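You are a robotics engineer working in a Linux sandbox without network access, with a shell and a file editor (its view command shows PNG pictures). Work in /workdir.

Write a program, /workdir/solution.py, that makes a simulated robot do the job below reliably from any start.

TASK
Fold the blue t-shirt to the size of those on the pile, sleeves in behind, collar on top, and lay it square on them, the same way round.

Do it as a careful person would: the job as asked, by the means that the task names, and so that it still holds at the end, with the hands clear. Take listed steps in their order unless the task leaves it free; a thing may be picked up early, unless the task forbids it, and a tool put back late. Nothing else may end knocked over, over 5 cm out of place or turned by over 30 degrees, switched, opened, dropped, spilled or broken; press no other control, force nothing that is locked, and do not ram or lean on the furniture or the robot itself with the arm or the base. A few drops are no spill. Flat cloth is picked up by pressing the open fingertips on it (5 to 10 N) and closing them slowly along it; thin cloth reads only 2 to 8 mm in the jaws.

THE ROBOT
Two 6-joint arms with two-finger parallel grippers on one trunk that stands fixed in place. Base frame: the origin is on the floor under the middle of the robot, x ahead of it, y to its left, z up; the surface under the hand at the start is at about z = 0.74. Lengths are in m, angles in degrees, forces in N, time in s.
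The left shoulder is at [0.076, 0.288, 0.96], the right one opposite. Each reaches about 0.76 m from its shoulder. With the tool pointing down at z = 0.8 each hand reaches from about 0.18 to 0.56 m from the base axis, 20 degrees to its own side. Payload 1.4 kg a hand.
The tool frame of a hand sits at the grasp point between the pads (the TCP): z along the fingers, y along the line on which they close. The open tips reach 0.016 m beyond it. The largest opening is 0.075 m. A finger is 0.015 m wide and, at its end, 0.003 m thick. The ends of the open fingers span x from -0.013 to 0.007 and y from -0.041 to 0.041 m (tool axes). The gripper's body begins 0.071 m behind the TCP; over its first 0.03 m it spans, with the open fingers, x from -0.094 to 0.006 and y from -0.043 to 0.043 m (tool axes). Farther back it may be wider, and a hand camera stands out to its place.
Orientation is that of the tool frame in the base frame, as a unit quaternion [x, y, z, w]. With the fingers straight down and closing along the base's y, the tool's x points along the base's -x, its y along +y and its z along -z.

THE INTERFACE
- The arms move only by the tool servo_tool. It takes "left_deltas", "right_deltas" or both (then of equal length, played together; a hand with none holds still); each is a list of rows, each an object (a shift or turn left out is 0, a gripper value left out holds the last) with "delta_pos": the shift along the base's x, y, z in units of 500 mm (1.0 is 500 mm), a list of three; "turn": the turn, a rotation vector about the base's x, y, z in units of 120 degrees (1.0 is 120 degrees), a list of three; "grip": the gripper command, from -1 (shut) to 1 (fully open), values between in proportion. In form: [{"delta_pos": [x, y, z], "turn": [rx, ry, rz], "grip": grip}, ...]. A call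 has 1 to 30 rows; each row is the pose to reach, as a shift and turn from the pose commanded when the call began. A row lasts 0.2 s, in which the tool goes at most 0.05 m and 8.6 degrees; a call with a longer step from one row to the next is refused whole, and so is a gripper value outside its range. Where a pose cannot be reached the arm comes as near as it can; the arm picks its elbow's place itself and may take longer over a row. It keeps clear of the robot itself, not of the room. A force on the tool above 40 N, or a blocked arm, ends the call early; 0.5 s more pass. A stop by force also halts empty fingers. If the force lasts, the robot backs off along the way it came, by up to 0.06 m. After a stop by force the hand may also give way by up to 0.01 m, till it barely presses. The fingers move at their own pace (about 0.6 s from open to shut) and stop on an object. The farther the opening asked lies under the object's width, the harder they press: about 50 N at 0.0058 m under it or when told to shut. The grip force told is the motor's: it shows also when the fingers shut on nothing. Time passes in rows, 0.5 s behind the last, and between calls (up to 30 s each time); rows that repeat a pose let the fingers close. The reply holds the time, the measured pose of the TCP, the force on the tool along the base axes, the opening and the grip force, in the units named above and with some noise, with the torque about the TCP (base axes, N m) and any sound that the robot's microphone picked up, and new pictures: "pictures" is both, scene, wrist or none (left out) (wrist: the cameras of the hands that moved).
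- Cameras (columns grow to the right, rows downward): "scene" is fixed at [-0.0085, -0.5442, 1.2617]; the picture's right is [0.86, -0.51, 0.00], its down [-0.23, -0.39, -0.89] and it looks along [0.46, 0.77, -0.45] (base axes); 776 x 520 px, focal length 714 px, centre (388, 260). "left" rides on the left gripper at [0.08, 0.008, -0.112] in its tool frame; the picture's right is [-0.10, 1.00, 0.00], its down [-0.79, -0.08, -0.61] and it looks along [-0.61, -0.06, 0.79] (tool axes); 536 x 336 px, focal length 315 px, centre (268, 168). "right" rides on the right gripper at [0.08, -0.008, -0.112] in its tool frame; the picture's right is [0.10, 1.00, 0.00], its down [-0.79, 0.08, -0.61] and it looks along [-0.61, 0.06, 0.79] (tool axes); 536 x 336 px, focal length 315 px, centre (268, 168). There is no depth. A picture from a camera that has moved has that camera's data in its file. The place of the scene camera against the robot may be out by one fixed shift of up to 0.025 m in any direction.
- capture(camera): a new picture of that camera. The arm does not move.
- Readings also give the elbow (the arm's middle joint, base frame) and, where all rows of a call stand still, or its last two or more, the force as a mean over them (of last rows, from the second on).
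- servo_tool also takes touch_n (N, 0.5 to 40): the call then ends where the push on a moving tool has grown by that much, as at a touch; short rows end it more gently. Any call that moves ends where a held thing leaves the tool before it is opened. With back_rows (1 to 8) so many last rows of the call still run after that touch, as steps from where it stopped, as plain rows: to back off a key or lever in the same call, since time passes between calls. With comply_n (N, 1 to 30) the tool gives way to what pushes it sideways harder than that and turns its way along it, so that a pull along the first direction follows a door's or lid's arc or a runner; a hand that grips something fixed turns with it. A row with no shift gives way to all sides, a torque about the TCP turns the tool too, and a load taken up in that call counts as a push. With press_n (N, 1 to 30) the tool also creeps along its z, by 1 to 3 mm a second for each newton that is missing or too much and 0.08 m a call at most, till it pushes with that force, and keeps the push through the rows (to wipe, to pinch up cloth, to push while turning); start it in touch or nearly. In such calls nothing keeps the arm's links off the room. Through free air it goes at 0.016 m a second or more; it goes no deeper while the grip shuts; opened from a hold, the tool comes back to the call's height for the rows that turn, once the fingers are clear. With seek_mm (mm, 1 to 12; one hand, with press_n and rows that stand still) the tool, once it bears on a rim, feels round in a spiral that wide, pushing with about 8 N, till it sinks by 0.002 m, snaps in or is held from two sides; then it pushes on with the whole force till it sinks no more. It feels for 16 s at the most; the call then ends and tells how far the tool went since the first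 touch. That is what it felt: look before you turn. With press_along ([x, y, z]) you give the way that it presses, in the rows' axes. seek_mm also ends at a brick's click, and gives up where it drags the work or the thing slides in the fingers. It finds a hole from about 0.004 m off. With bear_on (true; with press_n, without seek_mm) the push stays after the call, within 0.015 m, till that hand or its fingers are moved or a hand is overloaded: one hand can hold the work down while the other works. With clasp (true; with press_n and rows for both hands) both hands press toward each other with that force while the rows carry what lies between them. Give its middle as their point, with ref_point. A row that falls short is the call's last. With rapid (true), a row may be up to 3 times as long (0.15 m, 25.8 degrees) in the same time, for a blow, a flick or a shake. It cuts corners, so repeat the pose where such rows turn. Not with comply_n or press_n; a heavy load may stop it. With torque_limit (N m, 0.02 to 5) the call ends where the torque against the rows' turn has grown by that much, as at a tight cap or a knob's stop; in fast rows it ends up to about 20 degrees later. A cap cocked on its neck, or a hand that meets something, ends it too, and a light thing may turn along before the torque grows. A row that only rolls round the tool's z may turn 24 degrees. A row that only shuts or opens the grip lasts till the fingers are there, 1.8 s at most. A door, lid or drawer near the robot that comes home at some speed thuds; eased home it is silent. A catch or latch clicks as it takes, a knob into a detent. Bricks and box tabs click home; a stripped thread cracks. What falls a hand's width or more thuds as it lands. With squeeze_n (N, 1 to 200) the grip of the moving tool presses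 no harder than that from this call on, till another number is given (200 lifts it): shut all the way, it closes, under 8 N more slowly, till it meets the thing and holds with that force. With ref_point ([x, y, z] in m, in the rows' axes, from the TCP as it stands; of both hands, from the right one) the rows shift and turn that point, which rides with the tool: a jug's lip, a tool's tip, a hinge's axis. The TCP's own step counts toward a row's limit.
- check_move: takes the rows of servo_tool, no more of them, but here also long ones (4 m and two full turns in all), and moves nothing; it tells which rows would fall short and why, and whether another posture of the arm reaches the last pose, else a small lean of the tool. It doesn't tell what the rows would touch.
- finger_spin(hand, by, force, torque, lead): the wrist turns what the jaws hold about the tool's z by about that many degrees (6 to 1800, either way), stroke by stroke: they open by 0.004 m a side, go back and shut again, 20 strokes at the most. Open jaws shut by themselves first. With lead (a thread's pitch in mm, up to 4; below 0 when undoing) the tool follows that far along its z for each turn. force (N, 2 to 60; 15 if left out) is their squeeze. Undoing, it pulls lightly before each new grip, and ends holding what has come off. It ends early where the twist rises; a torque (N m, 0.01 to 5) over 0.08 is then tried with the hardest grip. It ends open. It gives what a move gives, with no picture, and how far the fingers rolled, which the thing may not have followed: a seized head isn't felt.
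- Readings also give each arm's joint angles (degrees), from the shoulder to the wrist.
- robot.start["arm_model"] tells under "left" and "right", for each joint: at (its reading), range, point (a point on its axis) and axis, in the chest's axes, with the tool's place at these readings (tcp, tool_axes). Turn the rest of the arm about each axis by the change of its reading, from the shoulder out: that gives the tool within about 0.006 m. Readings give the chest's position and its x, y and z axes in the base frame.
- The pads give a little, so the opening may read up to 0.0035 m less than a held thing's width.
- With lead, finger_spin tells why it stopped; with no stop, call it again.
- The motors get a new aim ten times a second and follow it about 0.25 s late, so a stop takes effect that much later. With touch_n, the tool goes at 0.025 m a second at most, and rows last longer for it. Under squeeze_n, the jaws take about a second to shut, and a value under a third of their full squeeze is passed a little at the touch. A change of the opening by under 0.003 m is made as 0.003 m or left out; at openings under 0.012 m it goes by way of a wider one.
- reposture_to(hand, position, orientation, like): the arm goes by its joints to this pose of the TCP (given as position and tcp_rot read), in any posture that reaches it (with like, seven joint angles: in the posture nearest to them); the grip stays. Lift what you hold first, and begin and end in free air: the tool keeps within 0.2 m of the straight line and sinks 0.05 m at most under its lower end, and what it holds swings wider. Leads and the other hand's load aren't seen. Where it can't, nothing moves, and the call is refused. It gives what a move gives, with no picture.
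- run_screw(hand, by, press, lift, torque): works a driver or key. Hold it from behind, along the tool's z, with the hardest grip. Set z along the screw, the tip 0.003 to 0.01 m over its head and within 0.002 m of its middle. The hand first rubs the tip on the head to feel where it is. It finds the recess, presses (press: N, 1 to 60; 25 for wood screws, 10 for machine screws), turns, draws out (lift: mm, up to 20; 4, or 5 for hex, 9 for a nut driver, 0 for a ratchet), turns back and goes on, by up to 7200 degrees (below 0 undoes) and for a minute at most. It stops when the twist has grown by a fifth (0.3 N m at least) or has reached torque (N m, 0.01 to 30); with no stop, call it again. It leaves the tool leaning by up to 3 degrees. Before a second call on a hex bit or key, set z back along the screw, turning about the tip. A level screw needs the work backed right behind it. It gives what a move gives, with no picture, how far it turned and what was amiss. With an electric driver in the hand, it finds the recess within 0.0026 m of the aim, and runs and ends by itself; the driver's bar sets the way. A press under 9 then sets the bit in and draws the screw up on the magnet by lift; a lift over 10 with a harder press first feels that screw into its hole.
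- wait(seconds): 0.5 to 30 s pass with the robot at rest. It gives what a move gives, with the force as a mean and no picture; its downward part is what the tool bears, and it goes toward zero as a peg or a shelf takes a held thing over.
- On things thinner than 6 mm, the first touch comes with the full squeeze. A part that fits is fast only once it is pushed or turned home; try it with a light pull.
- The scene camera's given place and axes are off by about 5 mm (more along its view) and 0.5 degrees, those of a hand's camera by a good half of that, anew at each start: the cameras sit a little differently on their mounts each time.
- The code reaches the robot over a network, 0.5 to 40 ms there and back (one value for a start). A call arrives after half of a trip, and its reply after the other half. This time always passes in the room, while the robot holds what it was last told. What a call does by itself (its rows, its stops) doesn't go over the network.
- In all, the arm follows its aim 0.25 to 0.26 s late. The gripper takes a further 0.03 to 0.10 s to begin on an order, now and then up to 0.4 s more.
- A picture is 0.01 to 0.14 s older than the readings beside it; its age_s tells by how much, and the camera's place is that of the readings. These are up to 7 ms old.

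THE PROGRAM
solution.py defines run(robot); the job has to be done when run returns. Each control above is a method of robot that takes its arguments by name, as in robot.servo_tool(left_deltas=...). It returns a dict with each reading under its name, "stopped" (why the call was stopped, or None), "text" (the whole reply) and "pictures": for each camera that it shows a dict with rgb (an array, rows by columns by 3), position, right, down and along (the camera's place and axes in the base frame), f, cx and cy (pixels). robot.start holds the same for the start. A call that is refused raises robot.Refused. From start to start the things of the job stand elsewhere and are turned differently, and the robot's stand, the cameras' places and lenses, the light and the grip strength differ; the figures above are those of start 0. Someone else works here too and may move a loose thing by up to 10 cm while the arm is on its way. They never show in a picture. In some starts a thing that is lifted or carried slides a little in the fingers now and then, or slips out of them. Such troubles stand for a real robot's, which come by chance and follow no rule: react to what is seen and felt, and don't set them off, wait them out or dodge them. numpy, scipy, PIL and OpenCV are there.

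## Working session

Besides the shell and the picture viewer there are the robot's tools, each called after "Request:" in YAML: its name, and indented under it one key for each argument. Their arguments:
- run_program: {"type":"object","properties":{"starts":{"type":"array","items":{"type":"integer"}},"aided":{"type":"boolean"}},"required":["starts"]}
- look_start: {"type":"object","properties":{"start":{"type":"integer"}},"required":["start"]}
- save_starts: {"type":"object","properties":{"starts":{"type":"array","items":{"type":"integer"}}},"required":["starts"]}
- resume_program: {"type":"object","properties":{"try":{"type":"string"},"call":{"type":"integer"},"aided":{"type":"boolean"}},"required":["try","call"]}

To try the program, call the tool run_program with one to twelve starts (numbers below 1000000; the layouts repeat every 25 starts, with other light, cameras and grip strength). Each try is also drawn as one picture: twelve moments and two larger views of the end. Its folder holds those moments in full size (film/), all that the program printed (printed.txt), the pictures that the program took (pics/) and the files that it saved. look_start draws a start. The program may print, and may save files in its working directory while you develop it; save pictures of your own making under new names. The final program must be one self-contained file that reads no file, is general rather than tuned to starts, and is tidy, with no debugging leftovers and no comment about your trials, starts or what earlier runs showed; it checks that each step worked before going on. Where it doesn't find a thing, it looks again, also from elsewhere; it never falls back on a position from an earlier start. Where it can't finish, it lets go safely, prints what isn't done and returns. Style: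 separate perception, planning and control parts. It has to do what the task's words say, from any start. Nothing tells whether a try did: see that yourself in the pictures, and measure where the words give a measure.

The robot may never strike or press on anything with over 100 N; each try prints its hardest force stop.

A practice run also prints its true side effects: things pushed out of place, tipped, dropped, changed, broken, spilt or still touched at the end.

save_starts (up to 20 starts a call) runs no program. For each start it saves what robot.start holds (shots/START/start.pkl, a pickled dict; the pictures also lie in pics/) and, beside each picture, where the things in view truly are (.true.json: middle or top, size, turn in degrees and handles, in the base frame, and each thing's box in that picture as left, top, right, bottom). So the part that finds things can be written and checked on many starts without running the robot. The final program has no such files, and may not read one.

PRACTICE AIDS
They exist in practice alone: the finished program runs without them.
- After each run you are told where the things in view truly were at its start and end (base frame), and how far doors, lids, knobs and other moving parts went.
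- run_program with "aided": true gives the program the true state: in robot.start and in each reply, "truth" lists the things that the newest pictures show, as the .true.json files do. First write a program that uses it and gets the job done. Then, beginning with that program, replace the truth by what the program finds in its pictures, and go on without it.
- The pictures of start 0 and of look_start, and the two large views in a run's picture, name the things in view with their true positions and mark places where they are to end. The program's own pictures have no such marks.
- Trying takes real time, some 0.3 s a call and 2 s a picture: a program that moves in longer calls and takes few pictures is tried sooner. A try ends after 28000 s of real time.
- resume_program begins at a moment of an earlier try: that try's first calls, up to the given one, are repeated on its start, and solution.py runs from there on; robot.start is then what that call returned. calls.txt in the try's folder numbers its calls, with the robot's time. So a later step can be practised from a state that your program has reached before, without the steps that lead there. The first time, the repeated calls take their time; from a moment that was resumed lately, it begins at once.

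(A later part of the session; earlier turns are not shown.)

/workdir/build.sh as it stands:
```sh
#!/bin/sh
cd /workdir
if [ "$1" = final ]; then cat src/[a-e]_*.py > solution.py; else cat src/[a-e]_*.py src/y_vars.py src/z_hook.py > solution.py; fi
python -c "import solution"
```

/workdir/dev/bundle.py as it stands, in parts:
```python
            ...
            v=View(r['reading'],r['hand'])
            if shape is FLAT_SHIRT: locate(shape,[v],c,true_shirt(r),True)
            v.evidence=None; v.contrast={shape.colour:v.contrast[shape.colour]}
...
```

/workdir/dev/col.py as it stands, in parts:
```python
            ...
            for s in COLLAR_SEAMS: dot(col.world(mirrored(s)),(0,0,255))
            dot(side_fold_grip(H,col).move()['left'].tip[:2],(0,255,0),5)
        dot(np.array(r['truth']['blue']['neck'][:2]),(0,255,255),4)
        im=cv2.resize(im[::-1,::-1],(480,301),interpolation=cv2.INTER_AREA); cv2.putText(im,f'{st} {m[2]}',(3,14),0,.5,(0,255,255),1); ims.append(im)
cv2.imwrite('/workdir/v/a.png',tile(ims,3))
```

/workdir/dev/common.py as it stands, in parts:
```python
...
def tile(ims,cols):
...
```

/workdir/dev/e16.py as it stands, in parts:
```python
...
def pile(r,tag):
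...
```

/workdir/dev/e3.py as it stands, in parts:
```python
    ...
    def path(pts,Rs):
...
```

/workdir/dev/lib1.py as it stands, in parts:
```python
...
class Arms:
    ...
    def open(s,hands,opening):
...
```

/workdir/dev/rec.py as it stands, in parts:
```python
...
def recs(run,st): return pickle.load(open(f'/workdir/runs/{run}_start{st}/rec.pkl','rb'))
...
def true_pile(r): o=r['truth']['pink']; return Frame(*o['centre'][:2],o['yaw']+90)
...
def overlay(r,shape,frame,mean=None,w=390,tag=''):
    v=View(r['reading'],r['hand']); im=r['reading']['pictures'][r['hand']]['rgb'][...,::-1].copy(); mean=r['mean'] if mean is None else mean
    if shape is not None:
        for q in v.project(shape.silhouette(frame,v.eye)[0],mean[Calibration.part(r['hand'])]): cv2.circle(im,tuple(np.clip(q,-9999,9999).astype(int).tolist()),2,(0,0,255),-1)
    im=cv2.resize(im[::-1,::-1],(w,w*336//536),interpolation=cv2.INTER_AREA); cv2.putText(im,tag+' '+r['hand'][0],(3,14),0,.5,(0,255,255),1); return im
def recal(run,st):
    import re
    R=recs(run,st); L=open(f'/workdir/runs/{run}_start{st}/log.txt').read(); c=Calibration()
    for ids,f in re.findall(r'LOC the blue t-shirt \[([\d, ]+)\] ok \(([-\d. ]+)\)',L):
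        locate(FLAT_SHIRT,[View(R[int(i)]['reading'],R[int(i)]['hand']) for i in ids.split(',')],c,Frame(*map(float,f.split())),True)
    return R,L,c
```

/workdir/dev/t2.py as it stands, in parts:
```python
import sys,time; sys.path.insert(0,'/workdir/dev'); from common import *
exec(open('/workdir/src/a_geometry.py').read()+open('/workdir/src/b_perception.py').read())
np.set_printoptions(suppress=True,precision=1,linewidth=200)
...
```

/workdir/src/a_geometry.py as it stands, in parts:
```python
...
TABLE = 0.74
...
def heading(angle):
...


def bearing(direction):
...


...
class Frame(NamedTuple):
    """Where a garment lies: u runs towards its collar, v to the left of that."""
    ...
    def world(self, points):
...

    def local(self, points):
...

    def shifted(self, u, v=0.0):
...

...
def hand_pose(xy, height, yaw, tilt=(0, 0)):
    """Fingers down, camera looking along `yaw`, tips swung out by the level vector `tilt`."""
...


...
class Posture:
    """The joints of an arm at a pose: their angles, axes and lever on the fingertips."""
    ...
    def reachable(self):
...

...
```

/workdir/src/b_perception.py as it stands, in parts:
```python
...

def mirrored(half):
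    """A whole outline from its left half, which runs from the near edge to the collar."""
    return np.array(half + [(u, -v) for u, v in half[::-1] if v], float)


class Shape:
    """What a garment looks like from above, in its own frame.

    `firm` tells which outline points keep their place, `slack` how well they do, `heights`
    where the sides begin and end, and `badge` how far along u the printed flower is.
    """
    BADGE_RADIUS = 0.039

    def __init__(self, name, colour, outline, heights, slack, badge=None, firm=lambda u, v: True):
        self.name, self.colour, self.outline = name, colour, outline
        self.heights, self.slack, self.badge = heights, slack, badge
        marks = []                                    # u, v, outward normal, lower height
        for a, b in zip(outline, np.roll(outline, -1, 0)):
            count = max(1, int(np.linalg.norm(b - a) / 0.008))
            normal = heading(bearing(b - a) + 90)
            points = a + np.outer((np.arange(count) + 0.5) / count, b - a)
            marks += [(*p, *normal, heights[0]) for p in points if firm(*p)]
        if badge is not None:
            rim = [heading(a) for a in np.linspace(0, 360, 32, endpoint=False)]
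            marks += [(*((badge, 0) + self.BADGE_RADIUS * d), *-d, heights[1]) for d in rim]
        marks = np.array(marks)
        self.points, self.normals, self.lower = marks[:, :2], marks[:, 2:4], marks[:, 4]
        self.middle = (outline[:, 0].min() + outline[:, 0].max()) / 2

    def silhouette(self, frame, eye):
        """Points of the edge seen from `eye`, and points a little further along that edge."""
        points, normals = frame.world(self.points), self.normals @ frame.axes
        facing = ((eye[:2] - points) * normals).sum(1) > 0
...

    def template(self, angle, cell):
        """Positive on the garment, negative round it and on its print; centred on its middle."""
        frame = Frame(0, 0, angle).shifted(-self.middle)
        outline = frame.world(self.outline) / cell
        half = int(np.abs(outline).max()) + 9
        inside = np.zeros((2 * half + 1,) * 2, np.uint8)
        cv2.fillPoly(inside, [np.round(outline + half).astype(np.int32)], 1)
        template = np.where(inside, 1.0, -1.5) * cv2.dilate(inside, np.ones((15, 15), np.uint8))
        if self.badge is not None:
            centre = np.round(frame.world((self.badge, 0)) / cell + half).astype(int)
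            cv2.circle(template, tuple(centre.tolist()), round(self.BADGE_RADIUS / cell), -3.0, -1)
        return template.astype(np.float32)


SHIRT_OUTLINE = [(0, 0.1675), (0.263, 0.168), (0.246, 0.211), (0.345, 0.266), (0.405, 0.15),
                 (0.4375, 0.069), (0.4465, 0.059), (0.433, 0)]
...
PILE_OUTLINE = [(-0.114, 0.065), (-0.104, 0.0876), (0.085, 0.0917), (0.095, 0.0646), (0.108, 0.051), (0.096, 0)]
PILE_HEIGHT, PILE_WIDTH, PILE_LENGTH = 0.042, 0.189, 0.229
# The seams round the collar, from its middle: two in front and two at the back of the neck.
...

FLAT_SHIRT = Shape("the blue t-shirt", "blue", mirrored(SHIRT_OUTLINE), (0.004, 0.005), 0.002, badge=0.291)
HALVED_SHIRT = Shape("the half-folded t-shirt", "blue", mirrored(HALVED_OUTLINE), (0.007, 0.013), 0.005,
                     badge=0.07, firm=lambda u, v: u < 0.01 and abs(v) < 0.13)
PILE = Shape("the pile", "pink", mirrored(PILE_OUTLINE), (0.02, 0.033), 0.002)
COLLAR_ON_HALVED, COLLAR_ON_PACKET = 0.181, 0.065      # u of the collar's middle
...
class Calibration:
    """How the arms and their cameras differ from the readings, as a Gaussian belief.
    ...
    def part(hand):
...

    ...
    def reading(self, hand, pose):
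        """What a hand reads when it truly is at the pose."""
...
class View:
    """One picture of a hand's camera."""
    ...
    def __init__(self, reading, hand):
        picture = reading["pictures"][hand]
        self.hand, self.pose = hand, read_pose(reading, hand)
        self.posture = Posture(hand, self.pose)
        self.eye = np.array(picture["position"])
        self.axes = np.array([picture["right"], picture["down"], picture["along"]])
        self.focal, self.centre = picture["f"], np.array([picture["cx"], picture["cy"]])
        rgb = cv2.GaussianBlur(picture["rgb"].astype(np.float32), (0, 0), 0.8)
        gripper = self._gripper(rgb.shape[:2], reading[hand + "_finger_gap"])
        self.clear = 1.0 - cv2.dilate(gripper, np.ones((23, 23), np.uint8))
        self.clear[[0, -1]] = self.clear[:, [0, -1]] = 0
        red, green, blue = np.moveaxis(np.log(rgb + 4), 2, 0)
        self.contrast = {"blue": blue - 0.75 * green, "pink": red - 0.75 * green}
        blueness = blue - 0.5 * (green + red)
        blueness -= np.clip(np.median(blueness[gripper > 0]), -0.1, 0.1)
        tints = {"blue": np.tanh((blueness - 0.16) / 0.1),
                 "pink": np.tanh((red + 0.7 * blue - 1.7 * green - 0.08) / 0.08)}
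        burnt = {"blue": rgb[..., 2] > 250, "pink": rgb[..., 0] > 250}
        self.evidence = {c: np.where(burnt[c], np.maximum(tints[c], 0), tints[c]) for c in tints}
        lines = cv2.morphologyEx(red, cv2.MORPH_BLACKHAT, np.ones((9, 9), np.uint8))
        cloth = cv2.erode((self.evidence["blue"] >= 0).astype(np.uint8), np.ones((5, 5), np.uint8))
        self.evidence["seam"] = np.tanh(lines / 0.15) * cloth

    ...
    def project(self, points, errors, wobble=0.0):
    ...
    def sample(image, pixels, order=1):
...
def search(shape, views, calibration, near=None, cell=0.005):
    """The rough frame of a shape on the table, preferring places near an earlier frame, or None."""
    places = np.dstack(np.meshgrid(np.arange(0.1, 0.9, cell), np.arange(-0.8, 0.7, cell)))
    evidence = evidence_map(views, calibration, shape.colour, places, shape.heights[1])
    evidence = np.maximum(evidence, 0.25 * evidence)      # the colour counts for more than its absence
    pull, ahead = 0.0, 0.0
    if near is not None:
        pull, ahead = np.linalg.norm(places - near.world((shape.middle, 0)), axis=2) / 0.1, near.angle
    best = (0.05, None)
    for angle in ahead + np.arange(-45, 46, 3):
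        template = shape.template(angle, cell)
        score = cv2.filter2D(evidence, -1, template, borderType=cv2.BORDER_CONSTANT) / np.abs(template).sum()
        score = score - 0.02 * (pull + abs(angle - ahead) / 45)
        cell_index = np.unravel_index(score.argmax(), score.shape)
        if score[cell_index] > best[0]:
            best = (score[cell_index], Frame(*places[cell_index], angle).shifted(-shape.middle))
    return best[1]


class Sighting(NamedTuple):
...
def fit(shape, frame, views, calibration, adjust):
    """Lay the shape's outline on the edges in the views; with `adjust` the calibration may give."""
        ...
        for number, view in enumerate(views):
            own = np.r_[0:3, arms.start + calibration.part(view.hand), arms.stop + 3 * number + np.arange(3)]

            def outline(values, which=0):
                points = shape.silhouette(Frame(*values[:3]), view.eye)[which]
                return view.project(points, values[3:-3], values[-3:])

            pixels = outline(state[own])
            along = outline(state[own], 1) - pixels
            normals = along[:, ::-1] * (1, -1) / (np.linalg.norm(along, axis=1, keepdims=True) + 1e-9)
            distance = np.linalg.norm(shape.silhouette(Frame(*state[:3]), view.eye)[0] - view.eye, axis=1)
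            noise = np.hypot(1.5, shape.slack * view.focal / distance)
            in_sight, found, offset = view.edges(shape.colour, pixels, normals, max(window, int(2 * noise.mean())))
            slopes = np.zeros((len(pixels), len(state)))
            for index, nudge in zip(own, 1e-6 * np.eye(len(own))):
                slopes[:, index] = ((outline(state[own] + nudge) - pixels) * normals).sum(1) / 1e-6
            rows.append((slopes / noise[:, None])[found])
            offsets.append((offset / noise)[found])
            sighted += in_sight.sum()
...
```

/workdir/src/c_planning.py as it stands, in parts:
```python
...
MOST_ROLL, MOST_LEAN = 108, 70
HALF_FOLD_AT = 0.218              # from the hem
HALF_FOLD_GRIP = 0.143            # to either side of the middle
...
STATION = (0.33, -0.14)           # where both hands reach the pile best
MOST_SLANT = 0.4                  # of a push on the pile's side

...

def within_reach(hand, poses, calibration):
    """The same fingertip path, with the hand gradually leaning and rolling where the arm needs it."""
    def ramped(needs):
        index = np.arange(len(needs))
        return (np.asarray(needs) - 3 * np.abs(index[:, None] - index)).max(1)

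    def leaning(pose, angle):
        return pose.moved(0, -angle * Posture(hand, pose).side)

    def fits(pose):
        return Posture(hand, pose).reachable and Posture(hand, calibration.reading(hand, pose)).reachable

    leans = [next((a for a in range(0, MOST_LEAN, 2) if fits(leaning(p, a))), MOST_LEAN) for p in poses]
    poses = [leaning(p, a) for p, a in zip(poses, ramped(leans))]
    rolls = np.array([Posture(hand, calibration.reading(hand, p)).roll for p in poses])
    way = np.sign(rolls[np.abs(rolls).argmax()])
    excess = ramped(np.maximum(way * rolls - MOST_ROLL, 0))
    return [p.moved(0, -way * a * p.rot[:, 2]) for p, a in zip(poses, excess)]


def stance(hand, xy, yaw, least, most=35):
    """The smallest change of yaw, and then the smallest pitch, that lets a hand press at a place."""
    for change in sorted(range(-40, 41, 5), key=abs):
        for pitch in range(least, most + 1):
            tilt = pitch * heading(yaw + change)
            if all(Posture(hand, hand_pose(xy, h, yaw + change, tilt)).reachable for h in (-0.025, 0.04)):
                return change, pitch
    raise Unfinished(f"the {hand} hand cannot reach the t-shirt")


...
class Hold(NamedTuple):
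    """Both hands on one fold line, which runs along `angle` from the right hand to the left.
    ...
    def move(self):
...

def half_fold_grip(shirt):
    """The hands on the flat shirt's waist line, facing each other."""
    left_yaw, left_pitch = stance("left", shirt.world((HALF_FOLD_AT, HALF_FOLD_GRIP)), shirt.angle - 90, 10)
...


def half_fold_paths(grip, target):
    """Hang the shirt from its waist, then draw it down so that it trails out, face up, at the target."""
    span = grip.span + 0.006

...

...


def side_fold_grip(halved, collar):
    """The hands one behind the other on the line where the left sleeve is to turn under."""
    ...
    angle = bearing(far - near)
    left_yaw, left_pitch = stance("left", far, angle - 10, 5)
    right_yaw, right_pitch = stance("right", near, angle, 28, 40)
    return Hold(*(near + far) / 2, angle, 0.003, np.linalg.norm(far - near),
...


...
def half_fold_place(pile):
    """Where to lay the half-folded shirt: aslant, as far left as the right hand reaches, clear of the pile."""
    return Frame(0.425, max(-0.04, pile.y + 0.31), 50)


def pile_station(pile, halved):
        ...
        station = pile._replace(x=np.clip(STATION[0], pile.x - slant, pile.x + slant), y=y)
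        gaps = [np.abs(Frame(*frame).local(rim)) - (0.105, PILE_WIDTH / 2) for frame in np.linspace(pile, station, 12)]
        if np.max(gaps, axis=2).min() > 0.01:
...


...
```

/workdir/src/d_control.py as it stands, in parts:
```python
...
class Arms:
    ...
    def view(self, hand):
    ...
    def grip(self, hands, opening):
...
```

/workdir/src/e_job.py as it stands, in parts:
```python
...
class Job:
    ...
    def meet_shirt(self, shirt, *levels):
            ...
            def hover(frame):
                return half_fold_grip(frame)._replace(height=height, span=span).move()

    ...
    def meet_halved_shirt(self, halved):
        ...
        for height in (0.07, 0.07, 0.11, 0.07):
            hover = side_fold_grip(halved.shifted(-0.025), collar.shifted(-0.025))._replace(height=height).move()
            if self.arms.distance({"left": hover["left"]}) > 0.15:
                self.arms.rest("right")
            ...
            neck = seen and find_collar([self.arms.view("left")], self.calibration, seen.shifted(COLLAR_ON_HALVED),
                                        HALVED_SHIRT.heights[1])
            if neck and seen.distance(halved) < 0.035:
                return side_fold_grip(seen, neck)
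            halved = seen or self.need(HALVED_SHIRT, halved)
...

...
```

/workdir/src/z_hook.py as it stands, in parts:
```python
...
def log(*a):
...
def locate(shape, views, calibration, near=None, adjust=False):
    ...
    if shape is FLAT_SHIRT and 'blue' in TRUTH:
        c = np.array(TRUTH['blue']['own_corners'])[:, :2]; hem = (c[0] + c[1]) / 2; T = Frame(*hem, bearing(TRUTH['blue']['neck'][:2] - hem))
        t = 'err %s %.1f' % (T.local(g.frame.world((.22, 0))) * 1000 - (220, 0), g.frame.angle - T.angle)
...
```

```bash
cd /workdir; cat > dev/ed.py <<'E'
def sub(path, a, b, n=1):
    s=open(path).read(); assert s.count(a)==n,(path,a,s.count(a)); open(path,'w').write(s.replace(a,b))
def between(path,a,b,new):
    s=open(path).read(); i=s.index(a); j=s.index(b,i) if b else len(s); open(path,'w').write(s[:i]+new+s[j:])
a='/workdir/src/a_geometry.py'; b='/workdir/src/b_perception.py'; c='/workdir/src/c_planning.py'; d='/workdir/src/d_control.py'; e='/workdir/src/e_job.py'; z='/workdir/src/z_hook.py'
E
python - <<'E'
exec(open('/workdir/dev/ed.py').read())
sub(c,'''    def fits(pose):
        return Posture(hand, pose).reachable and Posture(hand, calibration.reading(hand, pose)).reachable

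''','')
sub(c,'if fits(leaning(p, a)))','if reachable(hand, leaning(p, a), calibration))')
sub(c,'''    leans = [next((a for a in range(0, MOST_LEAN, 2) if reachable(hand, leaning(p, a), calibration)), MOST_LEAN) for p in poses]
''','''    leans = [next((a for a in range(0, MOST_LEAN, 2) if reachable(hand, leaning(p, a), calibration)), MOST_LEAN)
             for p in poses]
''')
sub(c,'def within_reach(','''def reachable(hand, pose, calibration):
    return Posture(hand, pose).reachable and Posture(hand, calibration.reading(hand, pose)).reachable


def within_reach(''')
sub(c,'def stance(hand, xy, yaw, least, most=35):','def stance(hand, xy, yaw, calibration, least, most=35):')
sub(c,'if all(Posture(hand, hand_pose(xy, h, yaw + change, tilt)).reachable for h in (-0.025, 0.04)):','if all(reachable(hand, hand_pose(xy, h, yaw + change, tilt), calibration) for h in (-0.02, 0.03)):')
between(c,'def half_fold_grip(','def half_fold_paths','''def half_fold_grip(shirt, calibration):
    """The hands on the flat shirt's waist line, facing each other."""
    left, right = shirt.world([(HALF_FOLD_AT, HALF_FOLD_GRIP), (HALF_FOLD_AT, -HALF_FOLD_GRIP)])
    left_yaw, left_pitch = stance("left", left, shirt.angle - 90, calibration, 10)
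    right_yaw, right_pitch = stance("right", right, shirt.angle + 90, calibration, 10)
    return Hold(*(left + right) / 2, shirt.angle + 90, 0, 2 * HALF_FOLD_GRIP,
                left_yaw - 180, right_yaw, left_pitch, right_pitch)


''')
sub(c,'def side_fold_grip(halved, collar):','def side_fold_grip(halved, collar, calibration):')
sub(c,'angle - 10, 5)','angle - 10, calibration, 5)'); sub(c,'angle, 28, 40)','angle, calibration, 28, 40)')
sub(e,'half_fold_grip(frame)','half_fold_grip(frame, self.calibration)'); sub(e,'half_fold_grip(shirt)','half_fold_grip(shirt, self.calibration)')
sub(e,'''            hover = side_fold_grip(halved.shifted(-0.025), collar.shifted(-0.025))._replace(height=height).move()
''','''            grip = side_fold_grip(halved.shifted(-0.025), collar.shifted(-0.025), self.calibration)
            hover = grip._replace(height=height).move()
''')
sub(e,'side_fold_grip(seen, neck)','side_fold_grip(seen, neck, self.calibration)')
sub(c,'''    """Where to lay the half-folded shirt: aslant, as far left as the right hand reaches, clear of the pile."""
    return Frame(0.425, max(-0.04, pile.y + 0.31), 50)''','''    """Where to lay the half-folded shirt: aslant beside the pile, no farther left than the right hand reaches."""
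    return Frame(0.42, np.clip(0.0, pile.y + 0.31, pile.y + 0.485), 50)''')
sub(c,'MOST_SLANT = 0.4 ','MOST_SLANT = 0.45')
sub('/workdir/dev/col.py','side_fold_grip(H,col)','side_fold_grip(H,col,c)')
E
./build.sh; python dev/fake.py 0 3 13 15 7 2>&1 | cut -c1-260| tail -40;  CAL=-6 python dev/fake.py `seq 0 24` | cut -c1-260 | grep -v "^Done\|  lean\|calls"; CAL=6 python dev/fake.py `seq 0 24` | cut -c1-260| grep -v "^Done\|  lean\|calls"
```

```text
Done: the t-shirt lies folded on the pile.
0 51 calls [ 0.327 -0.485  1.   ] [ 0.42  0.   50.  ] [ 0.33 -0.16  1.  ]
    lean {'in_half.fold.carryr': 59, 'onto_pile.fold.carryl': 47}
Done: the t-shirt lies folded on the pile.
3 51 calls [ 0.377 -0.335  1.   ] [ 0.42  0.   50.  ] [ 0.33 -0.16  1.  ]
    lean {'in_half.fold.carryr': 59, 'onto_pile.fold.carryl': 47}
Done: the t-shirt lies folded on the pile.
13 51 calls [ 0.427 -0.385  1.   ] [ 0.42  0.   50.  ] [ 0.33 -0.16  1.  ]
    lean {'in_half.fold.carryr': 59, 'onto_pile.fold.carryl': 47}
Done: the t-shirt lies folded on the pile.
15 51 calls [ 0.327 -0.535  1.   ] [ 0.42 -0.05 50.  ] [ 0.33  -0.212  1.   ]
    lean {'in_half.fold.carryr': 53, 'onto_pile.fold.carryl': 59}
Done: the t-shirt lies folded on the pile.
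7 51 calls [ 0.377 -0.485  1.   ] [ 0.42  0.   50.  ] [ 0.33 -0.16  1.  ]
    lean {'in_half.fold.carryr': 59, 'onto_pile.fold.carryl': 47}
Not done: the t-shirt is not folded on the pile: the right hand cannot reach the t-shirt
    (13, 'fold_shirt.fold_in_half.release', 'left') [-57.  29. 122.  17.  13. -17.] 0.304 [0.17 0.09 0.85]
    (14, 'fold_shirt.fold_in_half.release', 'left') [-57.  24. 120.  23.  13. -17.] 0.31 [0.17 0.09 0.88]
    (13, 'fold_shirt.fold_in_half.release', 'left') [-57.  29. 122.  17.  13. -17.] 0.304 [0.17 0.09 0.85]
    (14, 'fold_shirt.fold_in_half.release', 'left') [-57.  24. 120.  23.  13. -17.] 0.31 [0.17 0.09 0.88]
    (13, 'fold_shirt.fold_in_half.release', 'left') [-57.  29. 122.  17.  13. -17.] 0.304 [0.17 0.09 0.85]
    (14, 'fold_shirt.fold_in_half.release', 'left') [-57.  24. 120.  23.  13. -17.] 0.31 [0.17 0.09 0.88]
    (13, 'fold_shirt.fold_in_half.release', 'left') [-57.  29. 122.  17.  13. -17.] 0.304 [0.17 0.09 0.85]
    (14, 'fold_shirt.fold_in_half.release', 'left') [-57.  24. 120.  23.  13. -17.] 0.31 [0.17 0.09 0.88]
    (13, 'fold_shirt.fold_in_half.release', 'left') [-57.  29. 122.  17.  13. -17.] 0.304 [0.17 0.09 0.85]
    (14, 'fold_shirt.fold_in_half.release', 'left') [-57.  24. 120.  23.  13. -17.] 0.31 [0.17 0.09 0.88]
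    (13, 'fold_shirt.fold_in_half.release', 'left') [-57.  29. 122.  17.  13. -17.] 0.304 [0.17 0.09 0.85]
    (14, 'fold_shirt.fold_in_half.release', 'left') [-57.  24. 120.  23.  13. -17.] 0.31 [0.17 0.09 0.88]
    (13, 'fold_shirt.fold_in_half.release', 'left') [-57.  29. 122.  17.  13. -17.] 0.304 [0.17 0.09 0.85]
    (14, 'fold_shirt.fold_in_half.release', 'left') [-57.  24. 120.  23.  13. -17.] 0.31 [0.17 0.09 0.88]
    (13, 'fold_shirt.fold_in_half.release', 'left') [-57.  29. 122.  17.  13. -17.] 0.304 [0.17 0.09 0.85]
    (14, 'fold_shirt.fold_in_half.release', 'left') [-57.  24. 120.  23.  13. -17.] 0.31 [0.17 0.09 0.88]
    (13, 'fold_shirt.fold_in_half.release', 'left') [-57.  29. 122.  17.  13. -17.] 0.304 [0.17 0.09 0.85]
    (14, 'fold_shirt.fold_in_half.release', 'left') [-57.  24. 120.  23.  13. -17.] 0.31 [0.17 0.09 0.88]
    (13, 'fold_shirt.fold_in_half.release', 'left') [-57.  29. 122.  17.  13. -17.] 0.304 [0.17 0.09 0.85]
    (14, 'fold_shirt.fold_in_half.release', 'left') [-57.  24. 120.  23.  13. -17.] 0.31 [0.17 0.09 0.88]
    (13, 'fold_shirt.fold_in_half.release', 'left') [-57.  29. 122.  17.  13. -17.] 0.304 [0.17 0.09 0.85]
    (14, 'fold_shirt.fold_in_half.release', 'left') [-57.  24. 120.  23.  13. -17.] 0.31 [0.17 0.09 0.88]
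    (13, 'fold_shirt.fold_in_half.release', 'left') [-57.  29. 122.  17.  13. -17.] 0.304 [0.17 0.09 0.85]
    (14, 'fold_shirt.fold_in_half.release', 'left') [-57.  24. 120.  23.  13. -17.] 0.31 [0.17 0.09 0.88]
    (13, 'fold_shirt.fold_in_half.release', 'left') [-57.  29. 122.  17.  13. -17.] 0.304 [0.17 0.09 0.85]
    (14, 'fold_shirt.fold_in_half.release', 'left') [-57.  24. 120.  23.  13. -17.] 0.31 [0.17 0.09 0.88]
    (13, 'fold_shirt.fold_in_half.release', 'left') [-57.  29. 122.  17.  13. -17.] 0.304 [0.17 0.09 0.85]
    (14, 'fold_shirt.fold_in_half.release', 'left') [-57.  24. 120.  23.  13. -17.] 0.31 [0.17 0.09 0.88]
    (13, 'fold_shirt.fold_in_half.release', 'left') [-57.  29. 122.  17.  13. -17.] 0.304 [0.17 0.09 0.85]
    (14, 'fold_shirt.fold_in_half.release', 'left') [-57.  24. 120.  23.  13. -17.] 0.31 [0.17 0.09 0.88]
    (13, 'fold_shirt.fold_in_half.release', 'left') [-61.  36. 109.  23.  13. -21.] 0.348 [0.17 0.04 0.85]
    (14, 'fold_shirt.fold_in_half.release', 'left') [-61.  32. 108.  29.  13. -21.] 0.353 [0.17 0.04 0.88]
    (13, 'fold_shirt.fold_in_half.release', 'left') [-57.  29. 122.  17.  13. -17.] 0.304 [0.17 0.09 0.85]
    (14, 'fold_shirt.fold_in_half.release', 'left') [-57.  24. 120.  23.  13. -17.] 0.31 [0.17 0.09 0.88]
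    (13, 'fold_shirt.fold_in_half.release', 'left') [-57.  29. 122.  17.  13. -17.] 0.304 [0.17 0.09 0.85]
    (14, 'fold_shirt.fold_in_half.release', 'left') [-57.  24. 120.  23.  13. -17.] 0.31 [0.17 0.09 0.88]
    (13, 'fold_shirt.fold_in_half.release', 'left') [-57.  29. 122.  17.  13. -17.] 0.304 [0.17 0.09 0.85]
    (14, 'fold_shirt.fold_in_half.release', 'left') [-57.  24. 120.  23.  13. -17.] 0.31 [0.17 0.09 0.88]
    (13, 'fold_shirt.fold_in_half.release', 'left') [-57.  29. 122.  17.  13. -17.] 0.304 [0.17 0.09 0.85]
    (14, 'fold_shirt.fold_in_half.release', 'left') [-57.  24. 120.  23.  13. -17.] 0.31 [0.17 0.09 0.88]
    (13, 'fold_shirt.fold_in_half.release', 'left') [-57.  29. 122.  17.  13. -17.] 0.304 [0.17 0.09 0.85]
    (14, 'fold_shirt.fold_in_half.release', 'left') [-57.  24. 120.  23.  13. -17.] 0.31 [0.17 0.09 0.88]
    (13, 'fold_shirt.fold_in_half.release', 'left') [-57.  29. 122.  17.  13. -17.] 0.304 [0.17 0.09 0.85]
    (14, 'fold_shirt.fold_in_half.release', 'left') [-57.  24. 120.  23.  13. -17.] 0.31 [0.17 0.09 0.88]
    (13, 'fold_shirt.fold_in_half.release', 'left') [-57.  29. 122.  17.  13. -17.] 0.304 [0.17 0.09 0.85]
    (14, 'fold_shirt.fold_in_half.release', 'left') [-57.  24. 120.  23.  13. -17.] 0.31 [0.17 0.09 0.88]
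    (13, 'fold_shirt.fold_in_half.release', 'left') [-57.  29. 122.  17.  13. -17.] 0.304 [0.17 0.09 0.85]
    (14, 'fold_shirt.fold_in_half.release', 'left') [-57.  24. 120.  23.  13. -17.] 0.31 [0.17 0.09 0.88]
    (13, 'fold_shirt.fold_in_half.release', 'left') [-57.  29. 122.  17.  13. -17.] 0.304 [0.17 0.09 0.85]
    (14, 'fold_shirt.fold_in_half.release', 'left') [-57.  24. 120.  23.  13. -17.] 0.31 [0.17 0.09 0.88]
```

```bash
cd /workdir; python - <<'E'
exec(open('/workdir/dev/ed.py').read())
sub(c,'calibration, least, most=35):','calibration, least):'); sub(c,'range(least, most + 1)','range(least, 46)'); sub(c,'calibration, 28, 40)','calibration, 28)')
sub(c,'- (0.105, PILE_WIDTH / 2) for','- (0.09, PILE_WIDTH / 2) for')
sub('dev/bundle.py',"            if shape is FLAT_SHIRT: locate","            if v.posture.stretch>.505: continue\n            if shape is FLAT_SHIRT: locate")
E
FIX="0 $(seq 34 54)" python dev/bundle.py runs/032_start{4,13,14,3,9,15} runs/031_start{53,1012,13,4,15,7,14,1034} | grep -v "right\|left" | cut -c1-200;  FIX="0 $(seq 34 45)" python dev/bundle.py runs/032_start{4,13,14,3,9,15} runs/031_start{53,1012,13,4,15,7,14,1034} | grep  "^shirt\|^pile\|^4 0"
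```

```text
209 views
20 2.255127670967794
12 0.4382668244621618
8 0.3855588166358139
5 0.37644990286651375
4 0.3680785753693471
4 0.3614378617178352
4 0.3590942405480692
shirt [[-0.0, 167.4], [264.7, 168.0], [248.6, 205.7], [343.6, 265.2], [401.6, 165.7], [440.3, 70.0], [449.3, 58.1], [435.0, 0.0]] h [3.71 3.58] badge [293.21  38.16]
pile [[-115.2, 51.1], [-103.4, 87.1], [89.9, 95.0], [102.7, 60.2], [109.0, 52.9], [93.8, 0.0]] h [38.8  29.45] shift [ 0. -0.] grow 1.8334658447926023e-15 dz [ 0.  0.  0.  0. -0. -0.] [0. 0. 0. 0. 0. 
sag [0. 0. 0. 0. 0. 0.] [0. 0. 0. 0. 0. 0.] 
back [ 0.  0. -0.  0. -0.  0.] [0. 0. 0. 0. 0. 0.]
4 [ 0.1  0.4  0.1  0.3 -0.9 -8. ] [4.2 7.5 0. ] [-1.7 -0.6 -1.4] [ 0.3  0.5 -0.1 -1.2 -2.4 -0.4] [-6.3  4.2  4.9] [ 2.1  0.9 -1.3]
13 [ 0.4  0.6  0.   2.9 -0.8 -1.4] [11.9  2.2  1.2] [ 0.1 -2.6 -3.9] [ 0.8  0.7 -0.1 -3.  -3.  -3.8] [-13.4   5.5   9.2] [ 0.5  0.3 -2.6]
14 [-0.3  0.5 -0.   4.2  2.6 -0.3] [15.9 -3.1  0.5] [ 2.8  0.2 -2.8] [ 0.3  0.4  0.   2.3 -1.4 -1.1] [10.9  2.   3.6] [-0.1  2.2  1.6]
3 [ 1.   0.6 -0.1 -6.1 -2.4  0.7] [-25.8   2.8   5.4] [-1.1 -1.8  0.4] [-0.3  0.3 -0.1  2.2  0.2  3.7] [ 8.7 -3.5  3.2] [-1.7  1.3 -1.1]
9 [ 0.2  0.3 -0.3  4.2 -0.2  1.7] [18.7 -0.1 -4.7] [-1.8 -3.4 -1.9] [ 0.3  0.4 -0.2 -1.5 -0.1 -2.9] [-5.7 -2.7  3.7] [-0.2  0.6 -1.8]
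15 [ 0.1  0.5  0.1  2.   1.2 -2.7] [10.1 -0.2 -1.7] [-0.1 -0.3 -0.7] [ 0.6  0.5  0.2  0.2 -1.6 -5.5] [2.1 3.4 6.7] [ 3.   0.  -1.8]
53 [ 0.3 -0.1 -0.1 -5.2 -2.4 -0.2] [-22.9   6.5   4.2] [ 2.2  2.4 -1.9] [-0.5 -0.1 -0.1  2.5  0.5  3.4] [10.6  0.6 -3.1] [-2.1 -0.8  0.3]
1012 [ 0.4 -0.   0.4  4.1  1.  -1.5] [20.8 -3.  -3.7] [1.4 0.1 0.6] [-0.2 -0.2 -0.2  1.6 -1.4 -1.6] [ 5.8  5.8 -3.8] [ 4.  -0.3 -6.1]
13 [ 0.4 -0.1  0.2  3.2 -0.7 -1.6] [14.3  2.6 -1.2] [ 1.4 -0.8 -0.6] [ 0.5  0.2 -0.2 -2.6 -3.1 -3.9] [-10.9   9.    2.4] [ 1.4 -0.  -4.8]
4 [ 0.2  0.3 -0.1  1.  -1.5 -7.8] [3.6 6.2 0.3] [-0.6  1.1  0.4] [ 0.2  0.2 -0.1 -1.  -2.  -0.4] [-2.1  4.4 -1. ] [ 2.5  1.  -3.9]
15 [ 0.4  0.3  0.4  2.2  1.4 -2.4] [12.1 -3.9 -1.1] [ 1.3 -0.5  1.2] [ 0.3 -0.3  0.1  1.  -0.6 -5.8] [6.9 3.3 3.2] [ 4.7 -0.8  1.5]
7 [0.2 0.6 0.3 1.8 0.2 1.6] [ 9.3 -4.3  2. ] [ 1.1  2.1 -0. ] [-0.4 -0.1 -0.4 -1.7  1.2  2. ] [-7.7 -1.7  1.3] [-0.6  0.9 -0.8]
14 [ 0.  -0.1  0.2  4.8  2.4 -0.2] [20.9 -4.2 -3.1] [ 2.1 -0.8 -1.6] [ 0.1  0.2  0.2  2.  -1.3 -1. ] [11.2  4.6 -1.5] [ 0.8  1.6 -1.7]
1034 [ 0.2 -0.1  0.1  4.  -0.5  1.6] [17.3 -0.  -1.3] [ 0.6 -0.1 -1. ] [-0.4  0.6 -0.6 -1.4  0.1 -3.7] [-8.2  4.5  1.8] [ 3.7 -2.8 -9.6]
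wobble rms [0.18 0.14 0.13]
4 0.36405429853896043
4 0.35957621014482466
4 0.35716790045857805
shirt [[-0.0, 167.4], [264.9, 168.0], [248.8, 205.8], [343.5, 265.1], [401.6, 165.5], [440.2, 70.0], [449.2, 58.1], [434.9, 0.0]] h [3.29 3.21] badge [293.22  38.29]
pile [[-116.0, 49.7], [-106.1, 85.9], [84.7, 93.6], [95.6, 58.9], [109.6, 53.5], [96.9, 0.0]] h [29.36 28.12] shift [ 3.41 -2.21] grow 0.08156847880285688 dz [ 1.49  3.18  3.85  5.44 -4.25 -6.85] [4.54 4.54 4.57 4.58 4.55 4.55]
```

```bash
cd /workdir; python - <<'E'
exec(open('/workdir/dev/ed.py').read())
between(b,'def mirrored(','    def template(','''def mirrored(half):
    """A whole outline from its left half, which runs from the near edge to the collar."""
    return np.array(half + [(u, -v, *rest) for u, v, *rest in half[::-1] if v], float)


class Shape:
    """What a garment looks like from above, in its own frame.

    The outline's points are u, v and height; `firm` tells which of them keep their place and
    `slack` how well. `top` is the height of the upper face, `badge` the u of its printed flower.
    """
    BADGE_RADIUS = 0.0383

    def __init__(self, name, colour, outline, top, slack, badge=None, firm=lambda u, v: True):
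        self.name, self.colour, self.outline = name, colour, outline[:, :2]
        self.top, self.slack, self.badge = top, slack, badge
        marks = []                                    # u, v, height, direction of the edge
        for a, b in zip(outline, np.roll(outline, -1, 0)):
            count = max(1, int(np.linalg.norm(b - a) / 0.008))
            points = a + np.outer((np.arange(count) + 0.5) / count, b - a)
            marks += [(*point, *heading(bearing(b - a))) for point in points if firm(*point[:2])]
        if badge is not None:
            marks += [(*((badge, 0) + self.BADGE_RADIUS * heading(angle)), top, *heading(angle + 90))
                      for angle in np.linspace(0, 360, 32, endpoint=False)]
        self.marks = np.array(marks)
        self.middle = (outline[:, 0].min() + outline[:, 0].max()) / 2

    def edge(self, frame, along=0.0):
        """Points on the edges of the colour, which lies to the right of their direction."""
        return np.c_[frame.world(self.marks[:, :2] + along * self.marks[:, 3:]), TABLE + self.marks[:, 2]]

''')
between(b,'SHIRT_OUTLINE = [','PILE_HEIGHT, PILE_WIDTH','''SHIRT_OUTLINE = [(u, v, 0.0035) for u, v in [(0, 0.1674), (0.265, 0.168), (0.2487, 0.206), (0.3435, 0.265),
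                                             (0.4016, 0.1656), (0.44, 0.07), (0.449, 0.058), (0.435, 0)]]
HALVED_OUTLINE = [(u, v, 0.007) for u, v in [(0, 0.165), (0.03, 0.195), (0.125, 0.22), (0.2, 0.16),
                                             (0.218, 0.069), (0.227, 0.059), (0.214, 0)]]
PILE_OUTLINE = [(-0.1126, 0.05, 0.03), (-0.1027, 0.086, 0.032), (0.088, 0.0936, 0.0325),
                (0.099, 0.059, 0.034), (0.113, 0.0535, 0.0245), (0.1, 0, 0.022)]
''')
sub(b,'(0.004, 0.005), 0.002, badge=0.291)','0.0035, 0.002, badge=0.293)')
sub(b,'(0.007, 0.013), 0.005,','0.013, 0.005,'); sub(b,'(0.02, 0.033), 0.002)','0.033, 0.002)')
sub(b,'shape.heights[1]','shape.top',2); sub(e,'HALVED_SHIRT.heights[1]','HALVED_SHIRT.top')
sub(b,'''            def outline(values, which=0):
                points = shape.silhouette(Frame(*values[:3]), view.eye)[which]
                return view.project(points, values[3:-3], values[-3:])
''','''            def outline(values, along=0.0):
                return view.project(shape.edge(Frame(*values[:3]), along), values[3:-3], values[-3:])
''')
sub(b,'outline(state[own], 1) - pixels','outline(state[own], 0.002) - pixels')
sub(b,'shape.silhouette(Frame(*state[:3]), view.eye)[0] - view.eye','shape.edge(Frame(*state[:3])) - view.eye')
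sub('dev/rec.py','shape.silhouette(frame,v.eye)[0]','shape.edge(frame)')
E
./build.sh; cat > dev/chk.py <<'E'
import sys,re; sys.path.insert(0,'/workdir/dev'); from rec import *
run=sys.argv[1]
for st in sys.argv[2:]:
    R,L,c=recal(run,st); t=st
    for ids in re.findall(r'LOC the pile \[([\d, ]+)\]',L)[:4]:
        ids=list(map(int,ids.split(','))); V=[View(R[i]['reading'],R[i]['hand']) for i in ids]; T=true_pile(R[ids[0]])
        g=fit(PILE,T.shifted(.005,-.005),V,c,len(ids)>1); t+=' | %s %.1f s%.2f'%((g.frame.xy-T.xy)*1000,g.frame.angle-T.angle,g.support)
    print(t)
E
python dev/chk.py 031 53 1012 13 4 15 7 14 1034
```

```text
53 | [ 5.  -7.5] 0.4 s0.42 | [ 1.6 -5.9] 1.4 s0.82 | [-2.  -4.1] 0.9 s0.93 | [-3.5 -2.2] 0.1 s0.70
1012 | [-1.8 -4.1] 0.6 s0.89 | [-4.1 -4. ] 1.5 s0.90 | [ 0.6 -3.2] 0.7 s0.91 | [ 2.  -4.2] 0.7 s0.85
13 | [-6.1 -4.1] -0.0 s0.70 | [-8.  -1.3] 0.4 s0.93 | [-2.7 -4.7] -0.8 s0.94 | [ 1.2 -4. ] -0.9 s0.87
4 | [-6.7 -0.3] 0.9 s0.86 | [-6.2 -0.1] 1.4 s0.90 | [-1.   1.6] 0.2 s0.82 | [-5.   0.2] 1.1 s0.94
15 | [-2.7  6.5] -2.8 s0.81 | [ -3.9 -11.4] 0.3 s0.95 | [0.8 1.9] -1.4 s0.74 | [2.  2.5] -0.6 s0.85
7 | [-3.  -2.9] -1.7 s0.81 | [-3.8 -0.7] 0.4 s0.90 | [-6.1 -2.6] 0.1 s0.94 | [-1.  -4.4] 0.3 s0.85
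14 | [-4.9 -3.9] 1.8 s0.75 | [-8.6 -0.5] 2.2 s0.90 | [-1.6 -2.6] 0.6 s0.95 | [11.1 -6.6] 0.6 s0.68
1034 | [ 5.1 -5.1] -0.3 s0.42 | [-2.4 -5.6] 0.2 s0.95 | [-0.9 -1.4] 0.4 s0.82 | [ 0.1 -4.1] -0.8 s0.81
```

```bash
cd /workdir; cat > dev/fin.py <<'E'
"""fin.py RUN starts... : top-down view of the packet in the pile's true frame + numbers from the truth"""
import sys; sys.path.insert(0,'/workdir/dev'); from rec import *
import re
run=sys.argv[1]; ims=[]; N=360; size=0.32; res=size/N
for st in sys.argv[2:]:
    R=recs(run,st)
    L=open(f'/workdir/runs/{run}_start{st}/log.txt').read(); m=re.findall(r'OVER \[(\d+), (\d+), (\d+)\] (.*?) pile \(([-\d. ]+)\)',L)
    if not m: print(st,'no packet'); continue
    for mm in (m if os.environ.get('ALL') else m[-1:]):
        im=np.zeros((N,N,3),np.uint8); P=true_pile(R[int(mm[0])]); E=Frame(*map(float,mm[4].split()))
        for i in (int(mm[1]),int(mm[0])):
            r=R[i]; v=View(r['reading'],r['hand'])
            U,V=np.meshgrid(np.linspace(size/2,-size/2,N),np.linspace(size/2,-size/2,N),indexing='ij')
            W=P.world(np.dstack([U,V])); px=v.project(np.dstack([W,np.full((N,N),0.797)]),r['mean'][Calibration.part(r['hand'])]).astype('f4')-.5
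            a=cv2.remap(np.ascontiguousarray(r['reading']['pictures'][r['hand']]['rgb']),px[...,0],px[...,1],cv2.INTER_LINEAR)[...,::-1]; k=(v.sample(v.clear,px,0)>0)|(im.sum(2)==0); im[k]=a[k]
        q=lambda uv:(int((size/2-uv[1])/res),int((size/2-uv[0])/res))
        cv2.rectangle(im,q((.1145,.0945)),q((-.1145,-.0945)),(255,255,255),1)
        b=r['truth']['blue']; C=P.local(np.array(b['corners'])[:,:2])
        cv2.polylines(im,[np.array([q(c) for c in C])],True,(0,0,255),1); cv2.circle(im,q(P.local(b['neck'][:2])),4,(0,255,255),-1)
        for c in b['own_corners']: cv2.circle(im,q(P.local(c[:2])),3,(0,255,0),-1)
        cv2.putText(im,f'{st}',(3,14),0,.5,(0,255,255),1); ims.append(im)
        C=np.array(sorted(C.tolist())); C=np.array(sorted(C[:2].tolist(),key=lambda c:-c[1])+sorted(C[2:].tolist(),key=lambda c:-c[1]))
        print(st,'NL NR FL FR',(C*1000).round().astype(int).tolist(),'neck',(P.local(b['neck'][:2])*1000).round(),'top',b['top_z'],'over',mm[3],'pile err',(P.local(E.xy)*1000).round(),'%.1f'%(E.angle-P.angle),*re.findall(r'VAR (.*)',L))
cv2.imwrite('/workdir/v/a.png',tile(ims,min(len(ims),4)))
E
./build.sh; python dev/fake.py 13 15 | cut -c1-200
```

```text
Done: the t-shirt lies folded on the pile.
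13 51 calls [ 0.427 -0.385  1.   ] [ 0.42  0.   50.  ] [ 0.33  -0.144  1.   ]
    lean {'in_half.fold.carryr': 59, 'onto_pile.fold.carryl': 46}
Done: the t-shirt lies folded on the pile.
15 51 calls [ 0.327 -0.535  1.   ] [ 0.42 -0.05 50.  ] [ 0.33  -0.196  1.   ]
    lean {'in_half.fold.carryr': 53, 'onto_pile.fold.carryl': 55}
```

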